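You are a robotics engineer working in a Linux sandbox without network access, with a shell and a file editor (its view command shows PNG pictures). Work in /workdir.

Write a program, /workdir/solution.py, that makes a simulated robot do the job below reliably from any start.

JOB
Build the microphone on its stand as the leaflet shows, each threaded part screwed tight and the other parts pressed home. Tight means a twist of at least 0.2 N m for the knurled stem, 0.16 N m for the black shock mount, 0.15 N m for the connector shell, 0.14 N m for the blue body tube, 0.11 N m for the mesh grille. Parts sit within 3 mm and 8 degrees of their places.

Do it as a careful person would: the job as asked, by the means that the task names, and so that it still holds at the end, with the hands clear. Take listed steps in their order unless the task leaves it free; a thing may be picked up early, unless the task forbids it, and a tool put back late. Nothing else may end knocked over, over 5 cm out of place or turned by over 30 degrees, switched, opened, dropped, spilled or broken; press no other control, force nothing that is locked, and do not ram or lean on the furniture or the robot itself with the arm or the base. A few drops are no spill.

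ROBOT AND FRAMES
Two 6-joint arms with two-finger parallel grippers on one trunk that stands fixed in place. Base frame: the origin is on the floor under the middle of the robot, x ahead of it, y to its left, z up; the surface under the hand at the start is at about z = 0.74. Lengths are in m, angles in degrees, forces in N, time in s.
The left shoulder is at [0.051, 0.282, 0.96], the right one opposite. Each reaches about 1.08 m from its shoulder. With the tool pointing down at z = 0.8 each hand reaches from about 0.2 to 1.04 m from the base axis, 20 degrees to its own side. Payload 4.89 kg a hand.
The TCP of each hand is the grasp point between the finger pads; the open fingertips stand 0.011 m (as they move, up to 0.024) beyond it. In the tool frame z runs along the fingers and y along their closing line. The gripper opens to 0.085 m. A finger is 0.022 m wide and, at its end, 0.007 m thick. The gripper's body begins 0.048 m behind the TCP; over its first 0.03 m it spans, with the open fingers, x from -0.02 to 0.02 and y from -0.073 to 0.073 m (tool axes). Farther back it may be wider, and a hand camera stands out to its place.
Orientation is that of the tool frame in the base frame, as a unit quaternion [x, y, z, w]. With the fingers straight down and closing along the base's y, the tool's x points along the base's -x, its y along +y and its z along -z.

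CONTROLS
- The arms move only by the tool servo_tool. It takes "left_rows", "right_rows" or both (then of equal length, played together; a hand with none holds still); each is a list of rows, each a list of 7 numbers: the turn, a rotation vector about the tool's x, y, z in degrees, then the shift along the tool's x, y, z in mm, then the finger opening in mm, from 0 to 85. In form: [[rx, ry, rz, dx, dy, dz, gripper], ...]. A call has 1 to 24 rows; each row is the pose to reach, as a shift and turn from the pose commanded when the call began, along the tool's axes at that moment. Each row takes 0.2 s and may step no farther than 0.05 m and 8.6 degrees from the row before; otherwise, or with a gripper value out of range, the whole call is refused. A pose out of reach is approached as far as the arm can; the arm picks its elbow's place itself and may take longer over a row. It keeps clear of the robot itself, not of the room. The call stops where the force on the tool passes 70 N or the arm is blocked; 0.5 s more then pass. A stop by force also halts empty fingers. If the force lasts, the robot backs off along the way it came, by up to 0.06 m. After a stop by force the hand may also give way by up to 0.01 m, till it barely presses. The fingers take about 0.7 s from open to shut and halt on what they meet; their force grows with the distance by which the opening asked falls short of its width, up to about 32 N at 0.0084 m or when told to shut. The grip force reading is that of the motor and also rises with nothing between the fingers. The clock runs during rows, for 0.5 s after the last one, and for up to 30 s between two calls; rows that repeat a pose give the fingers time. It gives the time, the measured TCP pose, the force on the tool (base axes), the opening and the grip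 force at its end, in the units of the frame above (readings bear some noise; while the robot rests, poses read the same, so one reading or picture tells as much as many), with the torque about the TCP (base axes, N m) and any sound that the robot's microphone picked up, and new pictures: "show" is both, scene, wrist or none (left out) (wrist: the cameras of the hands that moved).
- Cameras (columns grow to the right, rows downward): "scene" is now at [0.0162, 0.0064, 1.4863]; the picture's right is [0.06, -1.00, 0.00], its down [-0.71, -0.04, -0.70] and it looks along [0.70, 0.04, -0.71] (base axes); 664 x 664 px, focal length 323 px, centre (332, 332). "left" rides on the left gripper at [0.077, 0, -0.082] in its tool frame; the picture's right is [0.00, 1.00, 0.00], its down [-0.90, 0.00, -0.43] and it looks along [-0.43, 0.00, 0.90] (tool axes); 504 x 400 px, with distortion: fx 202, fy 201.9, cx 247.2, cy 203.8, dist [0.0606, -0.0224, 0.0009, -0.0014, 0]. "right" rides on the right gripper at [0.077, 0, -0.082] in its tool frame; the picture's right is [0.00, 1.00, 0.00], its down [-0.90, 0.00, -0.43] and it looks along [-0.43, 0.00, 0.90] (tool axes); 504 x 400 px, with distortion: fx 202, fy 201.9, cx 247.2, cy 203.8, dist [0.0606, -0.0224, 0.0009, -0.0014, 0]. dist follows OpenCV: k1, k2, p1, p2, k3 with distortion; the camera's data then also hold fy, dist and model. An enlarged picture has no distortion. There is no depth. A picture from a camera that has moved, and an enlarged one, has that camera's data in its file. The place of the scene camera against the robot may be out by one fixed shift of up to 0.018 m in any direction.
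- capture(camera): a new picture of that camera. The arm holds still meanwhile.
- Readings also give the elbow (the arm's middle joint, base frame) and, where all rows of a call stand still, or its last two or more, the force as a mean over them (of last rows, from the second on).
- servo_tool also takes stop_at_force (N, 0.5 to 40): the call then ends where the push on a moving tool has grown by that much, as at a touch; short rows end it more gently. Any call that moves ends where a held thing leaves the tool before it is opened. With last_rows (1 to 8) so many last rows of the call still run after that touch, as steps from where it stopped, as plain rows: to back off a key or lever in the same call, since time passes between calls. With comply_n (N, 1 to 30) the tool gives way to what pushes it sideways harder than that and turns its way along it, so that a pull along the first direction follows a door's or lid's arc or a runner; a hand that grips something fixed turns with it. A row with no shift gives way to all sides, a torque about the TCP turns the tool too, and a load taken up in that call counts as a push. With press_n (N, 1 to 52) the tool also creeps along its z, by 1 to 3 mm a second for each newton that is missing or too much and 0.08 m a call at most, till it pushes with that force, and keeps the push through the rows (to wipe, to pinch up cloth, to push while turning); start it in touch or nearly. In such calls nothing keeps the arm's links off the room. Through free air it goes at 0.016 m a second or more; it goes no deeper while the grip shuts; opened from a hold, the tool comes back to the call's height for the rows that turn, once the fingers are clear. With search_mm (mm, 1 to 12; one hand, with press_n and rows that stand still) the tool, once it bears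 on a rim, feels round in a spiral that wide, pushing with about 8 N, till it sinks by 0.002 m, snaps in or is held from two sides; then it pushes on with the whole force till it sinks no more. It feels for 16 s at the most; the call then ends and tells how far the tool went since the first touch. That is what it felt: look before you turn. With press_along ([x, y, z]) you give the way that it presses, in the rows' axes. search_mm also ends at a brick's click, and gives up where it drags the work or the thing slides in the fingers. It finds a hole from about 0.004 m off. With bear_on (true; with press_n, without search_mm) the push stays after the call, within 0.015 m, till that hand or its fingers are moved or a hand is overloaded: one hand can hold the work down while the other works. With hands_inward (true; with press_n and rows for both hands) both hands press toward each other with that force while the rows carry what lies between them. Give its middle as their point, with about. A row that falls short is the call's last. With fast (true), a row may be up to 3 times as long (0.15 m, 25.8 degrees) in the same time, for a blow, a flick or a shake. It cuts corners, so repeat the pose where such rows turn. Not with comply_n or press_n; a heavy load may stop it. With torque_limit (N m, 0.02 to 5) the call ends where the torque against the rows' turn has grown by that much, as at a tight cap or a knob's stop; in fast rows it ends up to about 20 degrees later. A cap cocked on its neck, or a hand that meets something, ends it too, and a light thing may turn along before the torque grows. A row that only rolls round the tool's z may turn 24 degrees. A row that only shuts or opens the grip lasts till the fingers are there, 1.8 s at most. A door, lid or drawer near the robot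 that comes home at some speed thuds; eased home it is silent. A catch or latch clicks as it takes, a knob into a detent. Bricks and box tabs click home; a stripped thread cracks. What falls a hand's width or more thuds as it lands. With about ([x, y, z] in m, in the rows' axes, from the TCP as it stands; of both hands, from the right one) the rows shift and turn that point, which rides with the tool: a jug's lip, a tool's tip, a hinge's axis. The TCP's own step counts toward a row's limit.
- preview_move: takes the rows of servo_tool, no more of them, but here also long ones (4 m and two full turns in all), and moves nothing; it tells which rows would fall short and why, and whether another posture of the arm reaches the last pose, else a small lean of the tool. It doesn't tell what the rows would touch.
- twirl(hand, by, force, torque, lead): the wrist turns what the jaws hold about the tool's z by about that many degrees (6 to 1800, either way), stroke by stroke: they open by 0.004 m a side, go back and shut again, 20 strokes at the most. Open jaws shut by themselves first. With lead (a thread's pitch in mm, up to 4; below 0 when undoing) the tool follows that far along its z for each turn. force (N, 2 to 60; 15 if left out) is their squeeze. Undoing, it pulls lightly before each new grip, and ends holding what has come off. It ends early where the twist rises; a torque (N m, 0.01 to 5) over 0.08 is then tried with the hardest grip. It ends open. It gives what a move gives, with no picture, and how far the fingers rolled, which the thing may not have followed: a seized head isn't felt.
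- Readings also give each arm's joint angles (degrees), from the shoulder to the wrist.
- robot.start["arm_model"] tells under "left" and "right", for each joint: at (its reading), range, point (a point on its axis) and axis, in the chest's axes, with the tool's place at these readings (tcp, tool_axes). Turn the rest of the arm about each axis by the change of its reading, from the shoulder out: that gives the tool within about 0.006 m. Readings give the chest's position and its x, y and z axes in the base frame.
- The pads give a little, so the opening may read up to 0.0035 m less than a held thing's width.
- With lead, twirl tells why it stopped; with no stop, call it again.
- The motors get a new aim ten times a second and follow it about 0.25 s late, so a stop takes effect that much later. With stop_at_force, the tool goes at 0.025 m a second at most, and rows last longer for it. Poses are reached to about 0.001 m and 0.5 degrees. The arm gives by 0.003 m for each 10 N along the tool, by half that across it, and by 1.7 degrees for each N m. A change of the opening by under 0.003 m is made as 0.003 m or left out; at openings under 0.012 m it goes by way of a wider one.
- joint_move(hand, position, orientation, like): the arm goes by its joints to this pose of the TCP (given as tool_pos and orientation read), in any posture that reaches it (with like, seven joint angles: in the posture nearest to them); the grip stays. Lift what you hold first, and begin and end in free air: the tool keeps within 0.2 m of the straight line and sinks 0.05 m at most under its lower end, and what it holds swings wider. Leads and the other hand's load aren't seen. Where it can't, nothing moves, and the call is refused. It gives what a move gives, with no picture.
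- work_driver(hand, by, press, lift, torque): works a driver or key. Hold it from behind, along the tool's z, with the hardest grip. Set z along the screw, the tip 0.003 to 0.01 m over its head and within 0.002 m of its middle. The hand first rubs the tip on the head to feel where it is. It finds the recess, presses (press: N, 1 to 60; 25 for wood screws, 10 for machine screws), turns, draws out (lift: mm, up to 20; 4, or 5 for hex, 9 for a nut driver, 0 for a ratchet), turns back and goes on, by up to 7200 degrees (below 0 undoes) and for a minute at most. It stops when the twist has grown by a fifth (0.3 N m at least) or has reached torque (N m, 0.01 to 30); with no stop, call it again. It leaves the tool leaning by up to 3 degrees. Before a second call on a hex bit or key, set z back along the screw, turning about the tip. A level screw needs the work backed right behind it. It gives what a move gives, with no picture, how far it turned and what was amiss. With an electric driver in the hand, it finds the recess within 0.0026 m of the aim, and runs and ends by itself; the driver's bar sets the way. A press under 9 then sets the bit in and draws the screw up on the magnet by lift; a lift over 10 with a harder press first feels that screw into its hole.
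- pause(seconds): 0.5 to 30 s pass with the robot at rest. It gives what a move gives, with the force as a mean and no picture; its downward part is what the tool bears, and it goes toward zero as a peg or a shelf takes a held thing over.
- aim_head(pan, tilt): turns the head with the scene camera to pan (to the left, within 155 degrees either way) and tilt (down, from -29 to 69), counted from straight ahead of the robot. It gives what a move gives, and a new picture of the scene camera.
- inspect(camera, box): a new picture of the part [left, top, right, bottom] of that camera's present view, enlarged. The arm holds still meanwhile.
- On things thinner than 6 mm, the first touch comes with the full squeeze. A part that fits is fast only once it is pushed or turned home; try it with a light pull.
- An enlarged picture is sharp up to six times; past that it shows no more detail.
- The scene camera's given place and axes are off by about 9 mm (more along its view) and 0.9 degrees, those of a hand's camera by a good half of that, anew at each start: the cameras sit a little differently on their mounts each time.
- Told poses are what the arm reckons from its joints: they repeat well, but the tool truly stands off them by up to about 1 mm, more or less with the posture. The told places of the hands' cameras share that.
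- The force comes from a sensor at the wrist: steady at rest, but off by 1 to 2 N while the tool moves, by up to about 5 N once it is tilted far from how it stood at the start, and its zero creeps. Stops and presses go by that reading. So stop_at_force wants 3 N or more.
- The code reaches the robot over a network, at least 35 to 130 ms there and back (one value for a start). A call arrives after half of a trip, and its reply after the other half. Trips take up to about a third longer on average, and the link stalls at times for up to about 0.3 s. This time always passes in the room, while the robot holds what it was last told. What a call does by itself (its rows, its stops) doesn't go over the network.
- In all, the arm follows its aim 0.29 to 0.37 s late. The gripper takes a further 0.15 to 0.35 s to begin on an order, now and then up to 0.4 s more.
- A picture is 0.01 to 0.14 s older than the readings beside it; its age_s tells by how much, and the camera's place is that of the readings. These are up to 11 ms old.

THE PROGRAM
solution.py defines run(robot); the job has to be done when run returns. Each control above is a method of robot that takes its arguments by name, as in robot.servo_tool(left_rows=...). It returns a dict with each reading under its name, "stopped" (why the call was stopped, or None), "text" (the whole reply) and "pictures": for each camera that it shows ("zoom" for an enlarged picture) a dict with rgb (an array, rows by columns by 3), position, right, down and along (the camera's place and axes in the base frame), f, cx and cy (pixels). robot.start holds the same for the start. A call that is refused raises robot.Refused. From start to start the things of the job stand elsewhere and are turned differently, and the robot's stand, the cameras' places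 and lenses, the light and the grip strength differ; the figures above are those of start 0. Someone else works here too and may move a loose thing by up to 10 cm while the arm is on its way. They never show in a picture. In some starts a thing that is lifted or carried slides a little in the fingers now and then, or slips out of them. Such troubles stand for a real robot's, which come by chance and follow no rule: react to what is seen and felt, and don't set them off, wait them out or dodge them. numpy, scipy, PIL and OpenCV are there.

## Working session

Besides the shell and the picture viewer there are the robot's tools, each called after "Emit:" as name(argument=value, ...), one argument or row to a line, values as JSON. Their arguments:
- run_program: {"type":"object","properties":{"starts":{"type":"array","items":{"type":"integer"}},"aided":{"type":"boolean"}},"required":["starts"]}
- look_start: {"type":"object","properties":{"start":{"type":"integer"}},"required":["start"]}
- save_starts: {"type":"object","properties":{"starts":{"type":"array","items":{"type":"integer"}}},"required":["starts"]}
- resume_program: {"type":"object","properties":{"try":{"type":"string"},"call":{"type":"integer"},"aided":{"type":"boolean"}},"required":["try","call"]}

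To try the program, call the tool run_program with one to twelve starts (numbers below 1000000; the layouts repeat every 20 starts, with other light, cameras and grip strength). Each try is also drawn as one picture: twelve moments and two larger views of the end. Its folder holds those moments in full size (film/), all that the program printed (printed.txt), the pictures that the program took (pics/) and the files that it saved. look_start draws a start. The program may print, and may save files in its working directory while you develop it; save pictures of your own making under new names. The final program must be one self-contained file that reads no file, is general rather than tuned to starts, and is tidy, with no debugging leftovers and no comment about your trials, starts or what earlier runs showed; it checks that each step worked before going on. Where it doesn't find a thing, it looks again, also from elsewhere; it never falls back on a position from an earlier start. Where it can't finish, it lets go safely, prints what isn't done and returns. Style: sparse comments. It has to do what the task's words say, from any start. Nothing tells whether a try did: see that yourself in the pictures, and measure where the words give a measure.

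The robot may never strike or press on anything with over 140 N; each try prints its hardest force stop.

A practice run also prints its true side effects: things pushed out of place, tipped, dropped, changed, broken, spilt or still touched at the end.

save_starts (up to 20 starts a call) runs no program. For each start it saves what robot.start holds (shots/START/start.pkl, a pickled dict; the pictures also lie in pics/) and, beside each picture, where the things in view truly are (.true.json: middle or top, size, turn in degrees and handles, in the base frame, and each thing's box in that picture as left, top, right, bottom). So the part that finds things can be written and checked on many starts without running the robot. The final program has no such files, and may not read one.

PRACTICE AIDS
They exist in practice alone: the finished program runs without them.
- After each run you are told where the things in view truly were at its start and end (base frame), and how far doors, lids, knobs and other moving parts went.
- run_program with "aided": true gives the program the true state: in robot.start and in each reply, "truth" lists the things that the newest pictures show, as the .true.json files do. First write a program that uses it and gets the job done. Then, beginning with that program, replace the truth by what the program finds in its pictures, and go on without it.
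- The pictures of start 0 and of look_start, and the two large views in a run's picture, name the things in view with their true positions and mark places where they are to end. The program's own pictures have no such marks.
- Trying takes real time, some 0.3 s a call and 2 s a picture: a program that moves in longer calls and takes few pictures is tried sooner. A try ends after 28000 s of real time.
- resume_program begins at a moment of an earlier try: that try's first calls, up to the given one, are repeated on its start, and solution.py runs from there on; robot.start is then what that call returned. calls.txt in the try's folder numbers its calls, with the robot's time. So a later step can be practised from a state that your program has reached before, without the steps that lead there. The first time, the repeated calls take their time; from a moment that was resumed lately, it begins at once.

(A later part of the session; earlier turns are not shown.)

View /workdir/runs/001_start0/pics/001_zoom.png

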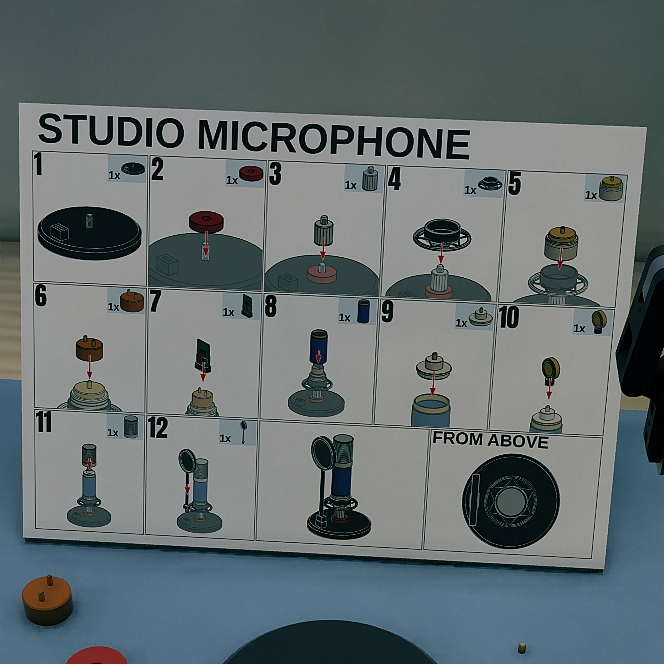

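View /workdir/runs/001_start0/pics/002_zoom.png

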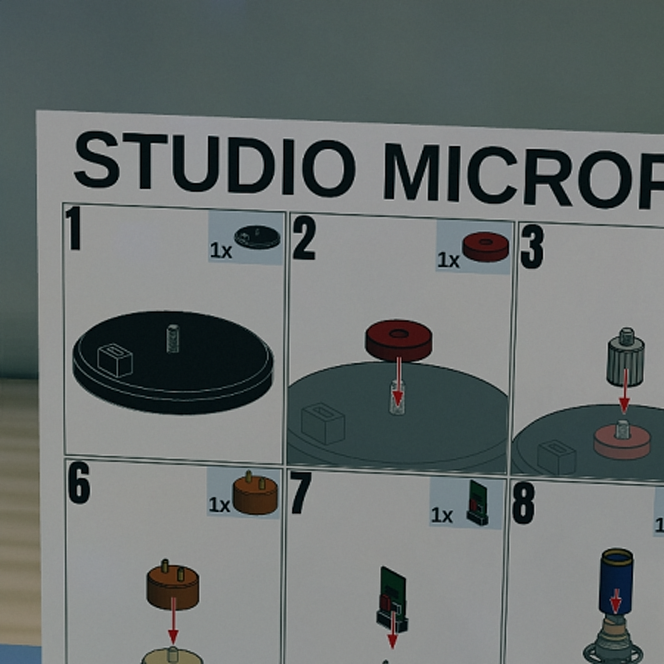

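View /workdir/runs/001_start0/pics/006_zoom.png

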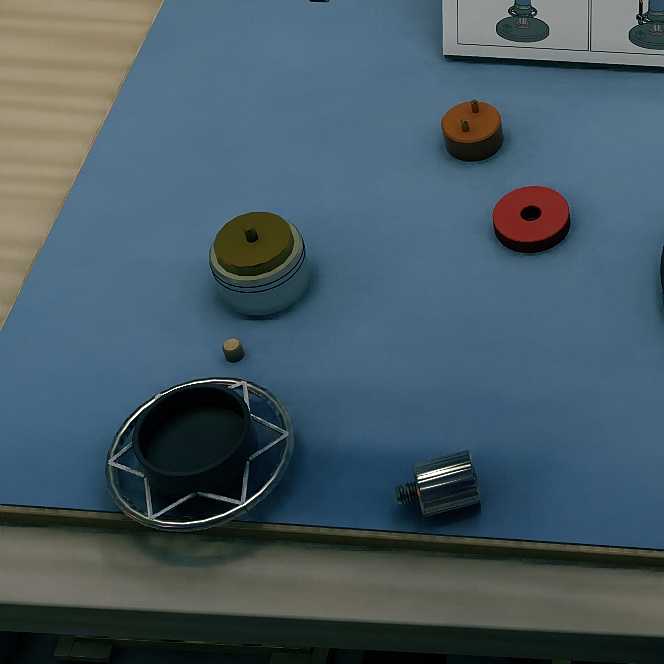

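View /workdir/runs/001_start0/pics/007_zoom.png

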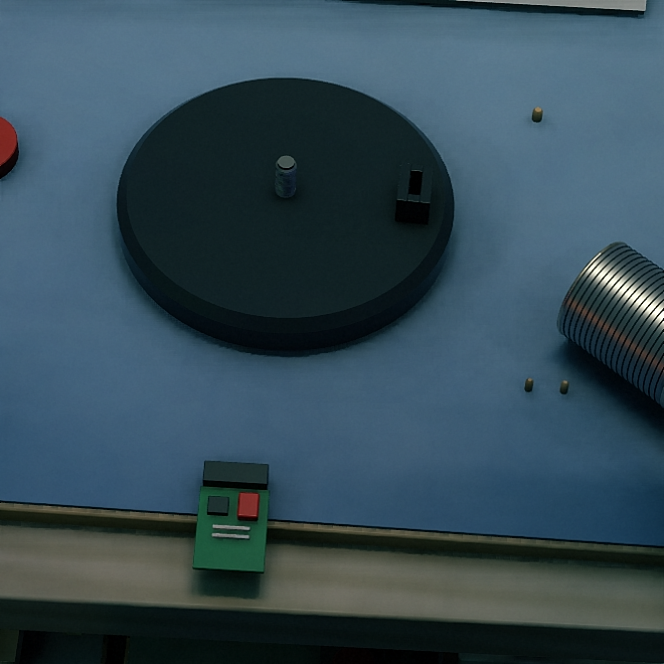

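View /workdir/runs/001_start0/pics/008_zoom.png

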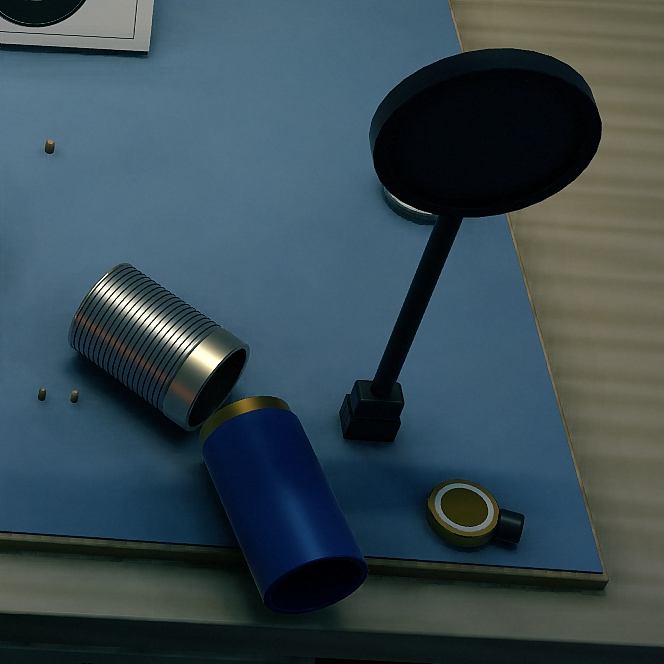

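```bash
cd /workdir; cat > /tmp/tr.py <<'EOF'
import json,glob
from collections import defaultdict
D=defaultdict(list)
for s in range(20):
    seen={}
    for f in glob.glob(f'shots/{s}/pics/*.true.json'):
        for t in json.load(open(f))['things']:
            seen[t['name']]=t
    for n,t in seen.items(): D[n].append((s,t))
for n,l in D.items():
    print(n)
    for s,t in l:
        print('  ',s,t['centre'],t['size'],t['yaw'],t['tilt'],t['foot_top_z'])
EOF
python3 /tmp/tr.py
```

```text
heavy round stand foot
   0 [0.625, 0.012, 0.772] [0.164, 0.164, 0.041] -5.0 0 [0.752, 0.793]
   1 [0.514, 0.001, 0.772] [0.164, 0.164, 0.041] -91.0 0 [0.752, 0.793]
   2 [0.486, 0.003, 0.772] [0.164, 0.164, 0.041] 83.0 0 [0.752, 0.793]
   3 [0.51, 0.07, 0.772] [0.164, 0.164, 0.041] -9.0 0 [0.752, 0.793]
   4 [0.782, -0.023, 0.772] [0.164, 0.164, 0.041] -89.0 0 [0.752, 0.793]
   5 [0.493, 0.03, 0.772] [0.164, 0.164, 0.041] -92.0 0 [0.752, 0.793]
   6 [0.535, -0.111, 0.772] [0.164, 0.164, 0.041] -91.0 0 [0.752, 0.793]
   7 [0.392, -0.123, 0.772] [0.164, 0.164, 0.041] 147.0 0 [0.752, 0.793]
   8 [0.394, -0.16, 0.772] [0.164, 0.164, 0.041] 72.0 0 [0.752, 0.793]
   9 [0.623, 0.04, 0.772] [0.164, 0.164, 0.041] -90.0 0 [0.752, 0.793]
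   10 [0.494, -0.014, 0.772] [0.164, 0.164, 0.041] 109.0 0 [0.752, 0.793]
   11 [0.491, -0.135, 0.772] [0.164, 0.164, 0.041] 94.0 0 [0.752, 0.793]
   12 [0.629, -0.047, 0.772] [0.164, 0.164, 0.041] -90.0 0 [0.752, 0.793]
   13 [0.614, 0.048, 0.772] [0.164, 0.164, 0.041] -108.0 0 [0.752, 0.793]
   14 [0.489, -0.12, 0.772] [0.164, 0.164, 0.041] 95.0 0 [0.752, 0.793]
   15 [0.482, 0.038, 0.772] [0.164, 0.164, 0.041] -89.0 0 [0.752, 0.793]
   16 [0.404, -0.018, 0.772] [0.164, 0.164, 0.041] -2.0 0 [0.752, 0.793]
   17 [0.361, -0.115, 0.772] [0.164, 0.164, 0.041] -179.0 0 [0.752, 0.793]
   18 [0.584, -0.002, 0.772] [0.164, 0.164, 0.041] -90.0 0 [0.752, 0.793]
   19 [0.607, 0.07, 0.772] [0.164, 0.164, 0.041] -174.0 0 [0.752, 0.793]
red rubber damper
   0 [0.658, 0.169, 0.757] [0.042, 0.042, 0.01] -4.0 0 [0.752, 0.762]
   1 [0.383, 0.159, 0.757] [0.042, 0.042, 0.01] 59.0 0 [0.752, 0.762]
   2 [0.62, 0.165, 0.757] [0.042, 0.042, 0.01] -49.0 0 [0.752, 0.762]
   3 [0.702, 0.1, 0.757] [0.042, 0.042, 0.01] -114.0 0 [0.752, 0.762]
   4 [0.831, 0.134, 0.757] [0.042, 0.042, 0.01] -150.0 0 [0.752, 0.762]
   5 [0.313, -0.053, 0.757] [0.042, 0.042, 0.01] 176.0 0 [0.752, 0.762]
   6 [0.355, -0.042, 0.757] [0.042, 0.042, 0.01] -47.0 0 [0.752, 0.762]
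   7 [0.266, 0.086, 0.757] [0.042, 0.042, 0.01] -14.0 0 [0.752, 0.762]
   8 [0.505, 0.17, 0.757] [0.042, 0.042, 0.01] -179.0 0 [0.752, 0.762]
   9 [0.661, 0.375, 0.757] [0.042, 0.042, 0.01] 102.0 0 [0.752, 0.762]
   10 [0.602, 0.216, 0.757] [0.042, 0.042, 0.01] 61.0 0 [0.752, 0.762]
   11 [0.381, 0.028, 0.757] [0.042, 0.042, 0.01] -153.0 0 [0.752, 0.762]
   12 [0.737, 0.218, 0.757] [0.042, 0.042, 0.01] 129.0 0 [0.752, 0.762]
   13 [0.499, 0.218, 0.757] [0.042, 0.042, 0.01] -79.0 0 [0.752, 0.762]
   14 [0.423, 0.011, 0.757] [0.042, 0.042, 0.01] 147.0 0 [0.752, 0.762]
   15 [0.338, -0.015, 0.757] [0.042, 0.042, 0.01] 154.0 0 [0.752, 0.762]
   16 [0.449, 0.131, 0.757] [0.042, 0.042, 0.01] 68.0 0 [0.752, 0.762]
   17 [0.326, 0.037, 0.757] [0.042, 0.042, 0.01] -35.0 0 [0.752, 0.762]
   18 [0.401, -0.035, 0.757] [0.042, 0.042, 0.01] 9.0 0 [0.752, 0.762]
   19 [0.47, -0.059, 0.757] [0.042, 0.042, 0.01] 39.0 0 [0.752, 0.762]
knurled stem
   0 [0.477, 0.186, 0.765] [0.026, 0.026, 0.038] -162.0 90 [0.752, 0.778]
   1 [0.393, 0.068, 0.765] [0.026, 0.026, 0.038] 131.0 90 [0.752, 0.778]
   2 [0.64, 0.092, 0.765] [0.026, 0.026, 0.038] 95.0 90 [0.752, 0.778]
   3 [0.484, 0.395, 0.765] [0.026, 0.026, 0.038] -157.0 90 [0.749, 0.78]
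   4 [0.835, 0.313, 0.765] [0.026, 0.026, 0.038] 15.0 90 [0.752, 0.778]
   5 [0.498, 0.142, 0.765] [0.026, 0.026, 0.038] -106.0 90 [0.752, 0.778]
   6 [0.406, -0.153, 0.765] [0.026, 0.026, 0.038] -15.0 90 [0.752, 0.778]
   7 [0.264, 0.214, 0.765] [0.026, 0.026, 0.038] 163.0 90 [0.752, 0.778]
   8 [0.553, -0.149, 0.765] [0.026, 0.026, 0.038] 129.0 90 [0.752, 0.778]
   9 [0.453, 0.341, 0.765] [0.026, 0.026, 0.038] 165.0 90 [0.752, 0.778]
   10 [0.647, -0.09, 0.765] [0.026, 0.026, 0.038] -68.0 90 [0.752, 0.778]
   11 [0.354, -0.24, 0.765] [0.026, 0.026, 0.038] 157.0 90 [0.752, 0.778]
   12 [0.456, 0.043, 0.765] [0.026, 0.026, 0.038] 155.0 90 [0.752, 0.778]
   13 [0.591, 0.386, 0.765] [0.026, 0.026, 0.038] -140.0 90 [0.752, 0.778]
   14 [0.59, 0.085, 0.765] [0.026, 0.026, 0.038] -175.0 90 [0.752, 0.778]
   15 [0.539, 0.247, 0.765] [0.026, 0.026, 0.038] 9.0 90 [0.752, 0.778]
   16 [0.575, 0.12, 0.765] [0.026, 0.026, 0.038] -80.0 90 [0.752, 0.778]
   17 [0.479, 0.127, 0.765] [0.026, 0.026, 0.038] 163.0 90 [0.752, 0.778]
   18 [0.562, 0.279, 0.765] [0.026, 0.026, 0.038] -149.0 90 [0.752, 0.778]
   19 [0.401, 0.108, 0.765] [0.026, 0.026, 0.038] -140.0 90 [0.752, 0.778]
black shock mount
   0 [0.491, 0.304, 0.767] [0.092, 0.091, 0.031] -135.0 0 [0.752, 0.783]
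   1 [0.514, 0.351, 0.767] [0.092, 0.091, 0.031] 179.0 0 [0.752, 0.783]
   2 [0.498, 0.2, 0.767] [0.092, 0.091, 0.031] 173.0 0 [0.752, 0.783]
   3 [0.601, 0.417, 0.767] [0.092, 0.091, 0.031] -14.0 0 [0.752, 0.783]
   4 [0.691, 0.321, 0.767] [0.092, 0.091, 0.031] 73.0 0 [0.752, 0.783]
   5 [0.448, 0.38, 0.767] [0.092, 0.091, 0.031] 16.0 0 [0.752, 0.783]
   6 [0.557, 0.249, 0.767] [0.092, 0.091, 0.031] -153.0 0 [0.752, 0.783]
   7 [0.405, 0.147, 0.767] [0.092, 0.091, 0.031] 120.0 0 [0.752, 0.783]
   8 [0.375, 0.19, 0.767] [0.092, 0.091, 0.031] 71.0 0 [0.752, 0.783]
   9 [0.505, 0.251, 0.767] [0.092, 0.091, 0.031] -74.0 0 [0.752, 0.783]
   10 [0.503, 0.3, 0.767] [0.092, 0.091, 0.031] -176.0 0 [0.752, 0.783]
   11 [0.394, 0.203, 0.767] [0.092, 0.091, 0.031] 48.0 0 [0.752, 0.783]
   12 [0.529, 0.279, 0.767] [0.092, 0.091, 0.031] 41.0 0 [0.752, 0.783]
   13 [0.479, 0.394, 0.767] [0.092, 0.091, 0.031] -28.0 0 [0.752, 0.783]
   14 [0.465, 0.147, 0.767] [0.092, 0.091, 0.031] 150.0 0 [0.752, 0.783]
   15 [0.377, 0.352, 0.767] [0.092, 0.091, 0.031] -53.0 0 [0.752, 0.783]
   16 [0.384, 0.295, 0.767] [0.092, 0.091, 0.031] -90.0 0 [0.752, 0.783]
   17 [0.323, 0.191, 0.767] [0.092, 0.091, 0.031] 167.0 0 [0.752, 0.783]
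   18 [0.478, 0.254, 0.767] [0.092, 0.091, 0.031] -167.0 0 [0.752, 0.783]
   19 [0.463, 0.297, 0.767] [0.092, 0.091, 0.031] -166.0 0 [0.752, 0.783]
connector shell
   0 [0.609, 0.305, 0.774] [0.048, 0.048, 0.044] 60.0 0 [0.752, 0.796]
   1 [0.501, 0.183, 0.774] [0.048, 0.048, 0.044] 55.0 0 [0.752, 0.796]
   2 [0.677, 0.339, 0.774] [0.048, 0.048, 0.044] 88.0 0 [0.752, 0.796]
   3 [0.665, 0.251, 0.774] [0.048, 0.048, 0.044] -80.0 0 [0.752, 0.796]
   4 [0.603, 0.158, 0.774] [0.048, 0.048, 0.044] -5.0 0 [0.752, 0.796]
   5 [0.593, 0.261, 0.774] [0.048, 0.048, 0.044] 148.0 0 [0.752, 0.796]
   6 [0.56, 0.101, 0.774] [0.048, 0.048, 0.044] 109.0 0 [0.752, 0.796]
   7 [0.54, 0.23, 0.774] [0.048, 0.048, 0.044] 40.0 0 [0.752, 0.796]
   8 [0.359, 0.006, 0.774] [0.048, 0.048, 0.044] 94.0 0 [0.752, 0.796]
   9 [0.457, 0.141, 0.774] [0.048, 0.048, 0.044] -76.0 0 [0.752, 0.796]
   10 [0.659, 0.132, 0.774] [0.048, 0.048, 0.044] 68.0 0 [0.752, 0.796]
   11 [0.345, -0.051, 0.774] [0.048, 0.048, 0.044] -135.0 0 [0.752, 0.796]
   12 [0.649, 0.244, 0.774] [0.048, 0.048, 0.044] -25.0 0 [0.752, 0.796]
   13 [0.605, 0.323, 0.774] [0.048, 0.048, 0.044] 118.0 0 [0.752, 0.796]
   14 [0.652, 0.052, 0.774] [0.048, 0.048, 0.044] 85.0 0 [0.752, 0.796]
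   15 [0.564, 0.311, 0.774] [0.048, 0.048, 0.044] -152.0 0 [0.752, 0.796]
   16 [0.558, 0.019, 0.774] [0.048, 0.048, 0.044] -114.0 0 [0.752, 0.796]
   17 [0.563, 0.162, 0.774] [0.048, 0.048, 0.044] -114.0 0 [0.752, 0.796]
   18 [0.496, 0.352, 0.774] [0.048, 0.048, 0.044] 5.0 0 [0.752, 0.796]
   19 [0.626, 0.272, 0.774] [0.048, 0.048, 0.044] 73.0 0 [0.752, 0.796]
copper output transformer
   0 [0.721, 0.213, 0.764] [0.034, 0.034, 0.025] -10.0 0 [0.752, 0.777]
   1 [0.633, 0.281, 0.764] [0.034, 0.034, 0.025] 23.0 0 [0.752, 0.777]
   2 [0.655, 0.044, 0.764] [0.034, 0.034, 0.025] 173.0 0 [0.752, 0.777]
   3 [0.578, 0.214, 0.764] [0.034, 0.034, 0.025] 18.0 0 [0.752, 0.777]
   4 [0.742, 0.216, 0.764] [0.034, 0.034, 0.025] -151.0 0 [0.752, 0.777]
   5 [0.339, 0.042, 0.764] [0.034, 0.034, 0.025] 67.0 0 [0.752, 0.777]
   6 [0.652, 0.168, 0.764] [0.034, 0.034, 0.025] 79.0 0 [0.752, 0.777]
   7 [0.438, 0.283, 0.764] [0.034, 0.034, 0.025] -21.0 0 [0.752, 0.777]
   8 [0.55, 0.12, 0.764] [0.034, 0.034, 0.025] -179.0 0 [0.752, 0.777]
   9 [0.756, 0.299, 0.764] [0.034, 0.034, 0.025] -141.0 0 [0.752, 0.777]
   10 [0.406, 0.224, 0.764] [0.034, 0.034, 0.025] 85.0 0 [0.752, 0.777]
   11 [0.509, 0.169, 0.764] [0.034, 0.034, 0.025] -177.0 0 [0.752, 0.777]
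   12 [0.526, 0.169, 0.764] [0.034, 0.034, 0.025] -76.0 0 [0.752, 0.777]
   13 [0.683, 0.342, 0.764] [0.034, 0.034, 0.025] 63.0 0 [0.752, 0.777]
   14 [0.701, 0.211, 0.764] [0.034, 0.034, 0.025] -24.0 0 [0.752, 0.777]
   15 [0.314, 0.116, 0.764] [0.034, 0.034, 0.025] 74.0 0 [0.752, 0.777]
   16 [0.511, 0.32, 0.764] [0.034, 0.034, 0.025] 154.0 0 [0.752, 0.777]
   17 [0.507, 0.27, 0.764] [0.034, 0.034, 0.025] -83.0 0 [0.752, 0.777]
   18 [0.61, 0.348, 0.764] [0.034, 0.034, 0.025] 25.0 0 [0.752, 0.777]
   19 [0.457, 0.055, 0.764] [0.034, 0.034, 0.025] 0.0 0 [0.752, 0.777]
green circuit board
   0 [0.451, 0.027, 0.757] [0.03, 0.011, 0.049] -91.0 92 [0.751, 0.763]
   1 [0.374, -0.352, 0.757] [0.03, 0.011, 0.049] -49.0 92 [0.751, 0.763]
   2 [0.332, -0.357, 0.749] [0.03, 0.011, 0.049] 91.0 76 [0.738, 0.761]
   3 [0.428, -0.075, 0.75] [0.03, 0.011, 0.049] 46.0 76 [0.735, 0.764]
   4 [0.606, -0.345, 0.757] [0.03, 0.011, 0.049] -116.0 92 [0.751, 0.763]
   5 [0.48, -0.348, 0.757] [0.03, 0.011, 0.049] -136.0 92 [0.751, 0.763]
   6 [0.646, -0.273, 0.757] [0.03, 0.011, 0.049] 80.0 92 [0.751, 0.763]
   7 [0.45, -0.452, 0.757] [0.03, 0.011, 0.049] 72.0 92 [0.751, 0.763]
   8 [0.462, -0.297, 0.757] [0.03, 0.011, 0.049] -152.0 92 [0.751, 0.763]
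   9 [0.585, -0.333, 0.757] [0.03, 0.011, 0.049] -25.0 92 [0.751, 0.763]
   10 [0.416, -0.168, 0.757] [0.03, 0.011, 0.049] -143.0 92 [0.751, 0.763]
   11 [0.486, -0.29, 0.757] [0.03, 0.011, 0.049] 42.0 92 [0.751, 0.763]
   12 [0.468, -0.184, 0.757] [0.03, 0.011, 0.049] -177.0 92 [0.751, 0.763]
   13 [0.449, -0.083, 0.757] [0.03, 0.011, 0.049] -118.0 92 [0.751, 0.763]
   14 [0.712, -0.272, 0.757] [0.03, 0.011, 0.049] 76.0 92 [0.751, 0.763]
   15 [0.431, -0.137, 0.757] [0.03, 0.011, 0.049] -167.0 92 [0.751, 0.763]
   16 [0.397, -0.149, 0.757] [0.03, 0.011, 0.049] 133.0 92 [0.751, 0.763]
   17 [0.589, -0.279, 0.757] [0.03, 0.011, 0.049] 24.0 92 [0.751, 0.763]
   18 [0.425, -0.35, 0.757] [0.03, 0.011, 0.049] -72.0 92 [0.751, 0.763]
   19 [0.448, -0.402, 0.757] [0.03, 0.011, 0.049] 61.0 92 [0.751, 0.763]
blue body tube
   0 [0.461, -0.206, 0.776] [0.048, 0.048, 0.087] 32.0 90 [0.752, 0.8]
   1 [0.584, -0.376, 0.776] [0.048, 0.048, 0.087] -126.0 90 [0.752, 0.8]
   2 [0.421, -0.373, 0.776] [0.048, 0.048, 0.087] 156.0 90 [0.752, 0.8]
   3 [0.596, -0.235, 0.776] [0.048, 0.048, 0.087] 116.0 90 [0.742, 0.81]
   4 [0.902, -0.309, 0.776] [0.048, 0.048, 0.087] -51.0 90 [0.752, 0.8]
   5 [0.559, -0.282, 0.776] [0.048, 0.048, 0.087] -13.0 90 [0.752, 0.8]
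   6 [0.363, -0.364, 0.776] [0.048, 0.048, 0.087] -20.0 90 [0.752, 0.8]
   7 [0.552, -0.28, 0.776] [0.048, 0.048, 0.087] -169.0 90 [0.752, 0.8]
   8 [0.574, -0.498, 0.776] [0.048, 0.048, 0.087] -167.0 90 [0.752, 0.8]
   9 [0.711, -0.282, 0.776] [0.048, 0.048, 0.087] 50.0 90 [0.752, 0.8]
   10 [0.649, -0.38, 0.776] [0.048, 0.048, 0.087] -27.0 90 [0.752, 0.8]
   11 [0.604, -0.423, 0.776] [0.048, 0.048, 0.087] -178.0 90 [0.752, 0.8]
   12 [0.461, -0.271, 0.776] [0.048, 0.048, 0.087] -20.0 90 [0.752, 0.8]
   13 [0.621, -0.32, 0.776] [0.048, 0.048, 0.087] -143.0 90 [0.752, 0.8]
   14 [0.588, -0.349, 0.776] [0.048, 0.048, 0.087] -103.0 90 [0.752, 0.8]
   15 [0.525, -0.321, 0.776] [0.048, 0.048, 0.087] -157.0 90 [0.752, 0.8]
   16 [0.424, -0.275, 0.776] [0.048, 0.048, 0.087] 102.0 90 [0.752, 0.8]
   17 [0.315, -0.322, 0.776] [0.048, 0.048, 0.087] -124.0 90 [0.752, 0.8]
   18 [0.578, -0.161, 0.776] [0.048, 0.048, 0.087] 96.0 90 [0.752, 0.8]
   19 [0.519, -0.361, 0.776] [0.048, 0.048, 0.087] 19.0 90 [0.752, 0.8]
cream capsule deck
   0 [0.678, -0.317, 0.766] [0.044, 0.044, 0.028] -129.0 0 [0.752, 0.78]
   1 [0.526, -0.126, 0.766] [0.044, 0.044, 0.028] 107.0 0 [0.752, 0.78]
   2 [0.633, -0.185, 0.766] [0.044, 0.044, 0.028] -54.0 0 [0.752, 0.78]
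   3 [0.642, -0.17, 0.766] [0.044, 0.044, 0.028] 164.0 0 [0.752, 0.78]
   4 [0.611, -0.153, 0.766] [0.044, 0.044, 0.028] 7.0 0 [0.752, 0.78]
   5 [0.321, -0.178, 0.766] [0.044, 0.044, 0.028] -156.0 0 [0.752, 0.78]
   6 [0.503, -0.446, 0.766] [0.044, 0.044, 0.028] 56.0 0 [0.752, 0.78]
   7 [0.523, -0.416, 0.766] [0.044, 0.044, 0.028] 33.0 0 [0.752, 0.78]
   8 [0.335, -0.384, 0.766] [0.044, 0.044, 0.028] 143.0 0 [0.752, 0.78]
   9 [0.457, -0.274, 0.766] [0.044, 0.044, 0.028] 87.0 0 [0.752, 0.78]
   10 [0.523, -0.376, 0.766] [0.044, 0.044, 0.028] 148.0 0 [0.752, 0.78]
   11 [0.464, -0.537, 0.766] [0.044, 0.044, 0.028] -141.0 0 [0.752, 0.78]
   12 [0.616, -0.418, 0.766] [0.044, 0.044, 0.028] 42.0 0 [0.752, 0.78]
   13 [0.559, -0.191, 0.766] [0.044, 0.044, 0.028] -102.0 0 [0.752, 0.78]
   14 [0.525, -0.272, 0.766] [0.044, 0.044, 0.028] 75.0 0 [0.752, 0.78]
   15 [0.616, -0.276, 0.766] [0.044, 0.044, 0.028] -152.0 0 [0.752, 0.78]
   16 [0.316, -0.32, 0.766] [0.044, 0.044, 0.028] 15.0 0 [0.752, 0.78]
   17 [0.549, -0.388, 0.766] [0.044, 0.044, 0.028] -177.0 0 [0.752, 0.78]
   18 [0.719, -0.333, 0.766] [0.044, 0.044, 0.028] -37.0 0 [0.752, 0.78]
   19 [0.518, -0.128, 0.766] [0.044, 0.044, 0.028] -15.0 0 [0.752, 0.78]
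gold microphone capsule
   0 [0.47, -0.3, 0.758] [0.032, 0.014, 0.042] 160.0 95 [0.749, 0.767]
   1 [0.511, -0.278, 0.758] [0.032, 0.014, 0.042] 51.0 95 [0.749, 0.767]
   2 [0.575, -0.356, 0.758] [0.032, 0.014, 0.042] -1.0 95 [0.749, 0.767]
   3 [0.455, -0.171, 0.758] [0.032, 0.014, 0.042] -5.0 95 [0.749, 0.767]
   4 [0.8, -0.19, 0.758] [0.032, 0.014, 0.042] 178.0 95 [0.749, 0.767]
   5 [0.487, -0.107, 0.758] [0.032, 0.014, 0.042] 126.0 95 [0.749, 0.767]
   6 [0.562, -0.318, 0.758] [0.032, 0.014, 0.042] 17.0 95 [0.749, 0.767]
   7 [0.397, -0.407, 0.758] [0.032, 0.014, 0.042] -51.0 95 [0.749, 0.767]
   8 [0.602, -0.407, 0.758] [0.032, 0.014, 0.042] -20.0 95 [0.749, 0.767]
   9 [0.474, -0.334, 0.758] [0.032, 0.014, 0.042] -173.0 95 [0.749, 0.767]
   10 [0.547, -0.189, 0.758] [0.032, 0.014, 0.042] -146.0 95 [0.749, 0.767]
   11 [0.289, -0.271, 0.758] [0.032, 0.014, 0.042] -14.0 95 [0.749, 0.767]
   12 [0.715, -0.403, 0.758] [0.032, 0.014, 0.042] -163.0 95 [0.749, 0.767]
   13 [0.417, -0.179, 0.758] [0.032, 0.014, 0.042] 96.0 95 [0.749, 0.767]
   14 [0.619, -0.441, 0.758] [0.032, 0.014, 0.042] -102.0 95 [0.749, 0.767]
   15 [0.311, -0.275, 0.758] [0.032, 0.014, 0.042] -144.0 95 [0.749, 0.767]
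   16 [0.344, -0.142, 0.758] [0.032, 0.014, 0.042] -172.0 95 [0.749, 0.767]
   17 [0.342, -0.413, 0.758] [0.032, 0.014, 0.042] 91.0 95 [0.749, 0.767]
   18 [0.58, -0.308, 0.758] [0.032, 0.014, 0.042] 107.0 95 [0.749, 0.767]
   19 [0.681, -0.29, 0.758] [0.032, 0.014, 0.042] -152.0 95 [0.749, 0.767]
mesh grille
   0 [0.546, -0.158, 0.777] [0.051, 0.051, 0.072] 49.0 91 [0.751, 0.803]
   1 [0.492, -0.35, 0.777] [0.051, 0.051, 0.072] -40.0 91 [0.751, 0.803]
   2 [0.64, -0.353, 0.777] [0.051, 0.051, 0.072] 155.0 91 [0.751, 0.803]
   3 [0.733, -0.29, 0.777] [0.051, 0.051, 0.072] 180.0 90 [0.743, 0.811]
   4 [0.79, -0.299, 0.777] [0.051, 0.051, 0.072] 168.0 91 [0.751, 0.803]
   5 [0.307, -0.258, 0.777] [0.051, 0.051, 0.072] 117.0 91 [0.751, 0.803]
   6 [0.459, -0.293, 0.777] [0.051, 0.051, 0.072] 62.0 91 [0.751, 0.803]
   7 [0.448, -0.3, 0.777] [0.051, 0.051, 0.072] 99.0 91 [0.751, 0.803]
   8 [0.523, -0.422, 0.777] [0.051, 0.051, 0.072] -152.0 91 [0.751, 0.803]
   9 [0.57, -0.186, 0.777] [0.051, 0.051, 0.072] 126.0 91 [0.751, 0.803]
   10 [0.614, -0.169, 0.777] [0.051, 0.051, 0.072] 85.0 91 [0.751, 0.803]
   11 [0.452, -0.378, 0.777] [0.051, 0.051, 0.072] -98.0 91 [0.751, 0.803]
   12 [0.691, -0.317, 0.777] [0.051, 0.051, 0.072] 148.0 91 [0.751, 0.803]
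   13 [0.651, -0.182, 0.777] [0.051, 0.051, 0.072] -123.0 91 [0.751, 0.803]
   14 [0.431, -0.33, 0.777] [0.051, 0.051, 0.072] 43.0 91 [0.751, 0.803]
   15 [0.447, -0.277, 0.777] [0.051, 0.051, 0.072] -172.0 91 [0.751, 0.803]
   16 [0.523, -0.42, 0.777] [0.051, 0.051, 0.072] -22.0 91 [0.751, 0.803]
   17 [0.434, -0.316, 0.777] [0.051, 0.051, 0.072] 173.0 91 [0.751, 0.803]
   18 [0.632, -0.365, 0.777] [0.051, 0.051, 0.072] -175.0 91 [0.751, 0.803]
   19 [0.421, -0.202, 0.777] [0.051, 0.051, 0.072] -4.0 91 [0.751, 0.803]
pop screen
   0 [0.521, -0.261, 0.878] [0.088, 0.014, 0.248] -91.0 0 [0.754, 1.002]
   1 [0.427, -0.313, 0.878] [0.088, 0.014, 0.248] -92.0 0 [0.754, 1.002]
   2 [0.428, -0.277, 0.878] [0.088, 0.014, 0.248] -94.0 0 [0.754, 1.002]
   3 [0.513, -0.252, 0.878] [0.088, 0.014, 0.248] -90.0 0 [0.754, 1.002]
   4 [0.67, -0.324, 0.878] [0.088, 0.014, 0.248] -89.0 0 [0.754, 1.002]
   5 [0.369, -0.267, 0.878] [0.088, 0.014, 0.248] -92.0 0 [0.754, 1.002]
   6 [0.415, -0.408, 0.878] [0.088, 0.014, 0.248] -91.0 0 [0.754, 1.002]
   7 [0.356, -0.378, 0.878] [0.088, 0.014, 0.248] -87.0 0 [0.754, 1.002]
   8 [0.355, -0.472, 0.878] [0.088, 0.014, 0.248] -87.0 0 [0.754, 1.002]
   9 [0.508, -0.26, 0.878] [0.088, 0.014, 0.248] -90.0 0 [0.754, 1.002]
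   10 [0.471, -0.316, 0.878] [0.088, 0.014, 0.248] -89.0 0 [0.754, 1.002]
   11 [0.358, -0.46, 0.878] [0.088, 0.014, 0.248] -90.0 0 [0.754, 1.002]
   12 [0.513, -0.346, 0.878] [0.088, 0.014, 0.248] -90.0 0 [0.754, 1.002]
   13 [0.479, -0.265, 0.878] [0.088, 0.014, 0.248] -90.0 0 [0.754, 1.002]
   14 [0.486, -0.407, 0.878] [0.088, 0.014, 0.248] -90.0 0 [0.754, 1.002]
   15 [0.371, -0.263, 0.878] [0.088, 0.014, 0.248] -89.0 0 [0.754, 1.002]
   16 [0.373, -0.342, 0.878] [0.088, 0.014, 0.248] -92.0 0 [0.754, 1.002]
   17 [0.369, -0.364, 0.878] [0.088, 0.014, 0.248] -90.0 0 [0.754, 1.002]
   18 [0.467, -0.301, 0.878] [0.088, 0.014, 0.248] -90.0 0 [0.754, 1.002]
   19 [0.458, -0.31, 0.878] [0.088, 0.014, 0.248] -90.0 0 [0.754, 1.002]
microphone work board
   0 [0.718, 0.035, 0.754] [0.8, 0.53, 0.028] -91.0 0 [0.74, 0.768]
   1 [0.625, -0.018, 0.754] [0.8, 0.53, 0.028] -92.0 0 [0.74, 0.768]
   2 [0.638, 0.009, 0.754] [0.8, 0.53, 0.028] -94.0 0 [0.74, 0.768]
   3 [0.702, 0.049, 0.754] [0.8, 0.53, 0.028] -90.0 0 [0.74, 0.768]
   4 [0.857, -0.022, 0.754] [0.8, 0.53, 0.028] -89.0 0 [0.74, 0.768]
   5 [0.568, 0.028, 0.754] [0.8, 0.53, 0.028] -92.0 0 [0.74, 0.768]
   6 [0.61, -0.112, 0.754] [0.8, 0.53, 0.028] -91.0 0 [0.74, 0.768]
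   7 [0.528, -0.068, 0.754] [0.8, 0.53, 0.028] -87.0 0 [0.74, 0.768]
   8 [0.528, -0.162, 0.754] [0.8, 0.53, 0.028] -87.0 0 [0.74, 0.768]
   9 [0.698, 0.04, 0.754] [0.8, 0.53, 0.028] -90.0 0 [0.74, 0.768]
   10 [0.657, -0.013, 0.754] [0.8, 0.53, 0.028] -89.0 0 [0.74, 0.768]
   11 [0.548, -0.16, 0.754] [0.8, 0.53, 0.028] -90.0 0 [0.74, 0.768]
   12 [0.704, -0.047, 0.754] [0.8, 0.53, 0.028] -90.0 0 [0.74, 0.768]
   13 [0.666, 0.036, 0.754] [0.8, 0.53, 0.028] -90.0 0 [0.74, 0.768]
   14 [0.676, -0.107, 0.754] [0.8, 0.53, 0.028] -90.0 0 [0.74, 0.768]
   15 [0.557, 0.04, 0.754] [0.8, 0.53, 0.028] -89.0 0 [0.74, 0.768]
   16 [0.573, -0.048, 0.754] [0.8, 0.53, 0.028] -92.0 0 [0.74, 0.768]
   17 [0.558, -0.063, 0.754] [0.8, 0.53, 0.028] -90.0 0 [0.74, 0.768]
   18 [0.659, -0.002, 0.754] [0.8, 0.53, 0.028] -90.0 0 [0.74, 0.768]
   19 [0.648, -0.01, 0.754] [0.8, 0.53, 0.028] -90.0 0 [0.74, 0.768]
microphone leaflet
   0 [0.88, 0.031, 0.885] [0.42, 0.193, 0.265] -91.0 0 [0.752, 1.017]
   1 [0.787, -0.022, 0.885] [0.42, 0.193, 0.265] -92.0 0 [0.752, 1.017]
   2 [0.799, -0.002, 0.885] [0.42, 0.193, 0.265] -94.0 0 [0.752, 1.017]
   3 [0.864, 0.05, 0.885] [0.42, 0.193, 0.265] -90.0 0 [0.752, 1.017]
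   5 [0.729, 0.023, 0.885] [0.42, 0.193, 0.265] -92.0 0 [0.752, 1.017]
   6 [0.772, -0.115, 0.885] [0.42, 0.193, 0.265] -91.0 0 [0.752, 1.017]
   7 [0.69, -0.058, 0.885] [0.42, 0.193, 0.265] -87.0 0 [0.752, 1.017]
   8 [0.69, -0.153, 0.885] [0.42, 0.193, 0.265] -87.0 0 [0.752, 1.017]
   9 [0.86, 0.04, 0.885] [0.42, 0.193, 0.265] -90.0 0 [0.752, 1.017]
   10 [0.819, -0.011, 0.885] [0.42, 0.193, 0.265] -89.0 0 [0.752, 1.017]
   11 [0.71, -0.16, 0.885] [0.42, 0.193, 0.265] -90.0 0 [0.752, 1.017]
   12 [0.866, -0.047, 0.885] [0.42, 0.193, 0.265] -90.0 0 [0.752, 1.017]
   13 [0.828, 0.037, 0.885] [0.42, 0.193, 0.265] -90.0 0 [0.752, 1.017]
   15 [0.718, 0.042, 0.885] [0.42, 0.193, 0.265] -89.0 0 [0.752, 1.017]
   16 [0.735, -0.054, 0.885] [0.42, 0.193, 0.265] -92.0 0 [0.752, 1.017]
   17 [0.72, -0.063, 0.885] [0.42, 0.193, 0.265] -90.0 0 [0.752, 1.017]
   18 [0.82, -0.003, 0.885] [0.42, 0.193, 0.265] -90.0 0 [0.752, 1.017]
   19 [0.81, -0.01, 0.885] [0.42, 0.193, 0.265] -90.0 0 [0.752, 1.017]
```

```bash
cd /workdir; cat > /tmp/m.py <<'EOF'
from PIL import Image
for k in range(2):
    W=Image.new('RGB',(2*760,5*400))
    for i in range(10):
        im=Image.open(f'shots/{k*10+i}/pics/000_scene.png').crop((142,240,522,440)).resize((760,400),Image.LANCZOS)
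        W.paste(im,((i%2)*760,(i//2)*400))
    W.save(f'/tmp/m{k}.png')
EOF
python3 /tmp/m.py; python3 -c "
import pickle
for s in range(20):
    d=pickle.load(open(f'shots/{s}/start.pkl','rb'))
    print(s,d['left_tool_pos'],d['right_tool_pos'],d['chest position'],d['head pan, tilt'],d['pictures']['scene']['position'],d['pictures']['scene']['f'],d['pictures']['left']['f'],d['pictures']['right']['f'], d['left_orientation'],d['right_orientation'])
"; pip list 2>/dev/null
```

```text
0 [0.5394, 0.2535, 1.0309] [0.5292, -0.1843, 1.0679] [0.0001, -0.0001, 0.96] [3.6, 45.6] [0.0162 0.0064 1.4863] 322.6 202.0 202.0 [0.0, 1.0, 0.0, 0.0] [0.0, 1.0, 0.0, 0.0]
1 [0.5662, 0.218, 1.0776] [0.5802, -0.351, 1.0451] [-0.0001, 0.0001, 0.96] [-3.5, 53.6] [ 0.0056 -0.0055  1.4726] 311.7 202.0 202.0 [0.001, 1.0, 0.0, 0.0] [0.001, 1.0, -0.001, 0.0]
2 [0.62, 0.1333, 1.0321] [0.4881, -0.3586, 1.0684] [-0.0001, 0.0002, 0.96] [-3.9, 55.1] [ 0.0034 -0.006   1.4702] 301.9 202.0 202.0 [-0.001, 1.0, 0.0, -0.001] [-0.001, 1.0, 0.0, 0.0]
3 [0.6556, 0.4055, 1.0183] [0.5634, -0.2107, 1.0347] [-0.0001, 0.0, 0.9602] [2.3, 51.4] [0.0089 0.0038 1.4762] 271.5 202.0 202.0 [0.001, 1.0, 0.0, 0.001] [0.0, 1.0, 0.0, 0.0]
4 [0.5383, 0.1554, 1.0] [0.6631, -0.2857, 1.0496] [-0.0001, 0.0001, 0.9601] [-0.8, 44.9] [ 0.0172 -0.0015  1.4874] 266.4 202.0 202.0 [-0.001, 1.0, 0.0, -0.001] [0.0, 1.0, 0.0, 0.0]
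5 [0.5542, 0.2104, 1.0438] [0.5309, -0.1795, 1.0396] [-0.0001, 0.0, 0.9601] [1.5, 68.2] [-0.0179  0.0017  1.4521] 256.2 202.0 202.0 [0.0, 1.0, 0.0, 0.0] [0.0, 1.0, 0.0, 0.0]
6 [0.5571, 0.0671, 1.0945] [0.4835, -0.282, 1.0873] [0.0, 0.0001, 0.9601] [-12.3, 54.9] [ 0.0019 -0.0192  1.4706] 250.5 202.0 202.0 [0.0, 1.0, 0.0, 0.0] [0.0, 1.0, 0.0, -0.001]
7 [0.5586, -0.0461, 1.0247] [0.4793, -0.5004, 1.0571] [-0.0, -0.0002, 0.96] [-9.7, 58.7] [-0.0031 -0.0142  1.4648] 259.5 202.0 202.0 [0.0, 1.0, 0.0, 0.0] [0.0, 1.0, 0.0, 0.0]
8 [0.5556, 0.0746, 1.0946] [0.4894, -0.5423, 0.9977] [-0.0, -0.0, 0.96] [-18.2, 56.3] [-0.0025 -0.0275  1.4684] 284.6 202.0 202.0 [-0.001, 1.0, 0.0, 0.0] [0.0, 1.0, 0.0, 0.0]
9 [0.5454, 0.1296, 1.0484] [0.5678, -0.3784, 1.0668] [0.0001, 0.0, 0.9598] [-1.1, 53.1] [ 0.0066 -0.0017  1.4734] 258.1 202.0 202.0 [-0.001, 1.0, 0.0, 0.0] [-0.001, 1.0, -0.001, 0.001]
10 [0.6589, 0.2882, 1.0572] [0.6009, -0.2575, 1.0564] [0.0, 0.0, 0.9599] [-2.2, 44.1] [ 0.0181 -0.004   1.4889] 320.9 202.0 202.0 [0.0, 1.0, 0.0, 0.0] [0.0, 1.0, 0.0, 0.001]
11 [0.6014, 0.1182, 1.0453] [0.4916, -0.3955, 1.0965] [0.0, -0.0002, 0.9601] [-16.6, 54.4] [ 1.0000e-03 -2.5900e-02  1.4714e+00] 288.8 202.0 202.0 [-0.001, 1.0, 0.0, 0.0] [0.0, 1.0, -0.002, 0.0]
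12 [0.6475, 0.1435, 1.0382] [0.6715, -0.4302, 1.0016] [0.0, -0.0, 0.96] [-8.7, 46.5] [ 0.0141 -0.0154  1.4846] 276.5 202.0 202.0 [0.0, 1.0, 0.0, 0.0] [0.0, 1.0, 0.0, 0.0]
13 [0.6649, 0.4062, 0.9981] [0.5338, -0.1713, 1.0315] [-0.0002, -0.0001, 0.96] [2.4, 48.6] [0.0126 0.0042 1.481 ] 297.6 202.0 202.0 [0.001, 1.0, 0.0, 0.001] [-0.001, 1.0, 0.001, 0.001]
14 [0.4736, 0.0215, 1.104] [0.621, -0.4916, 1.0152] [-0.0001, -0.0, 0.96] [-13.7, 52.3] [ 0.005  -0.0222  1.4747] 274.7 202.0 202.0 [0.0, 1.0, 0.0, 0.0] [-0.002, 1.0, 0.0, -0.001]
15 [0.5301, 0.1841, 1.0351] [0.6733, -0.2854, 1.0506] [-0.0002, -0.0, 0.96] [0.7, 56.0] [2.2000e-03 1.1000e-03 1.4688e+00] 264.0 202.0 202.0 [-0.001, 1.0, 0.0, 0.0] [0.0, 1.0, 0.0, 0.0]
16 [0.6164, 0.2972, 1.0921] [0.5483, -0.3103, 0.9974] [-0.0001, -0.0001, 0.96] [-4.6, 55.0] [ 0.0034 -0.0073  1.4703] 298.2 202.0 202.0 [0.0, 1.0, 0.0, 0.0] [0.0, 1.0, 0.0, 0.0]
17 [0.5553, 0.0756, 1.1008] [0.4302, -0.4235, 1.0607] [-0.0001, 0.0001, 0.96] [-10.2, 60.9] [-0.0066 -0.0143  1.4617] 284.9 202.0 202.0 [0.0, 1.0, 0.0, 0.0] [0.0, 1.0, 0.0, 0.0]
18 [0.5511, 0.1026, 1.0701] [0.5736, -0.3269, 1.0987] [-0.0001, 0.0002, 0.96] [-2.0, 44.7] [ 0.0175 -0.0036  1.4879] 308.8 202.0 202.0 [0.0, 1.0, 0.0, 0.0] [-0.001, 1.0, 0.0, 0.001]
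19 [0.6345, 0.2275, 0.9996] [0.5872, -0.355, 1.0923] [0.0, 0.0, 0.9598] [-3.4, 57.4] [-1.0000e-04 -5.1000e-03  1.4666e+00] 261.4 202.0 202.0 [0.0, 1.0, 0.0, 0.0] [-0.001, 1.0, 0.0, 0.0]
```

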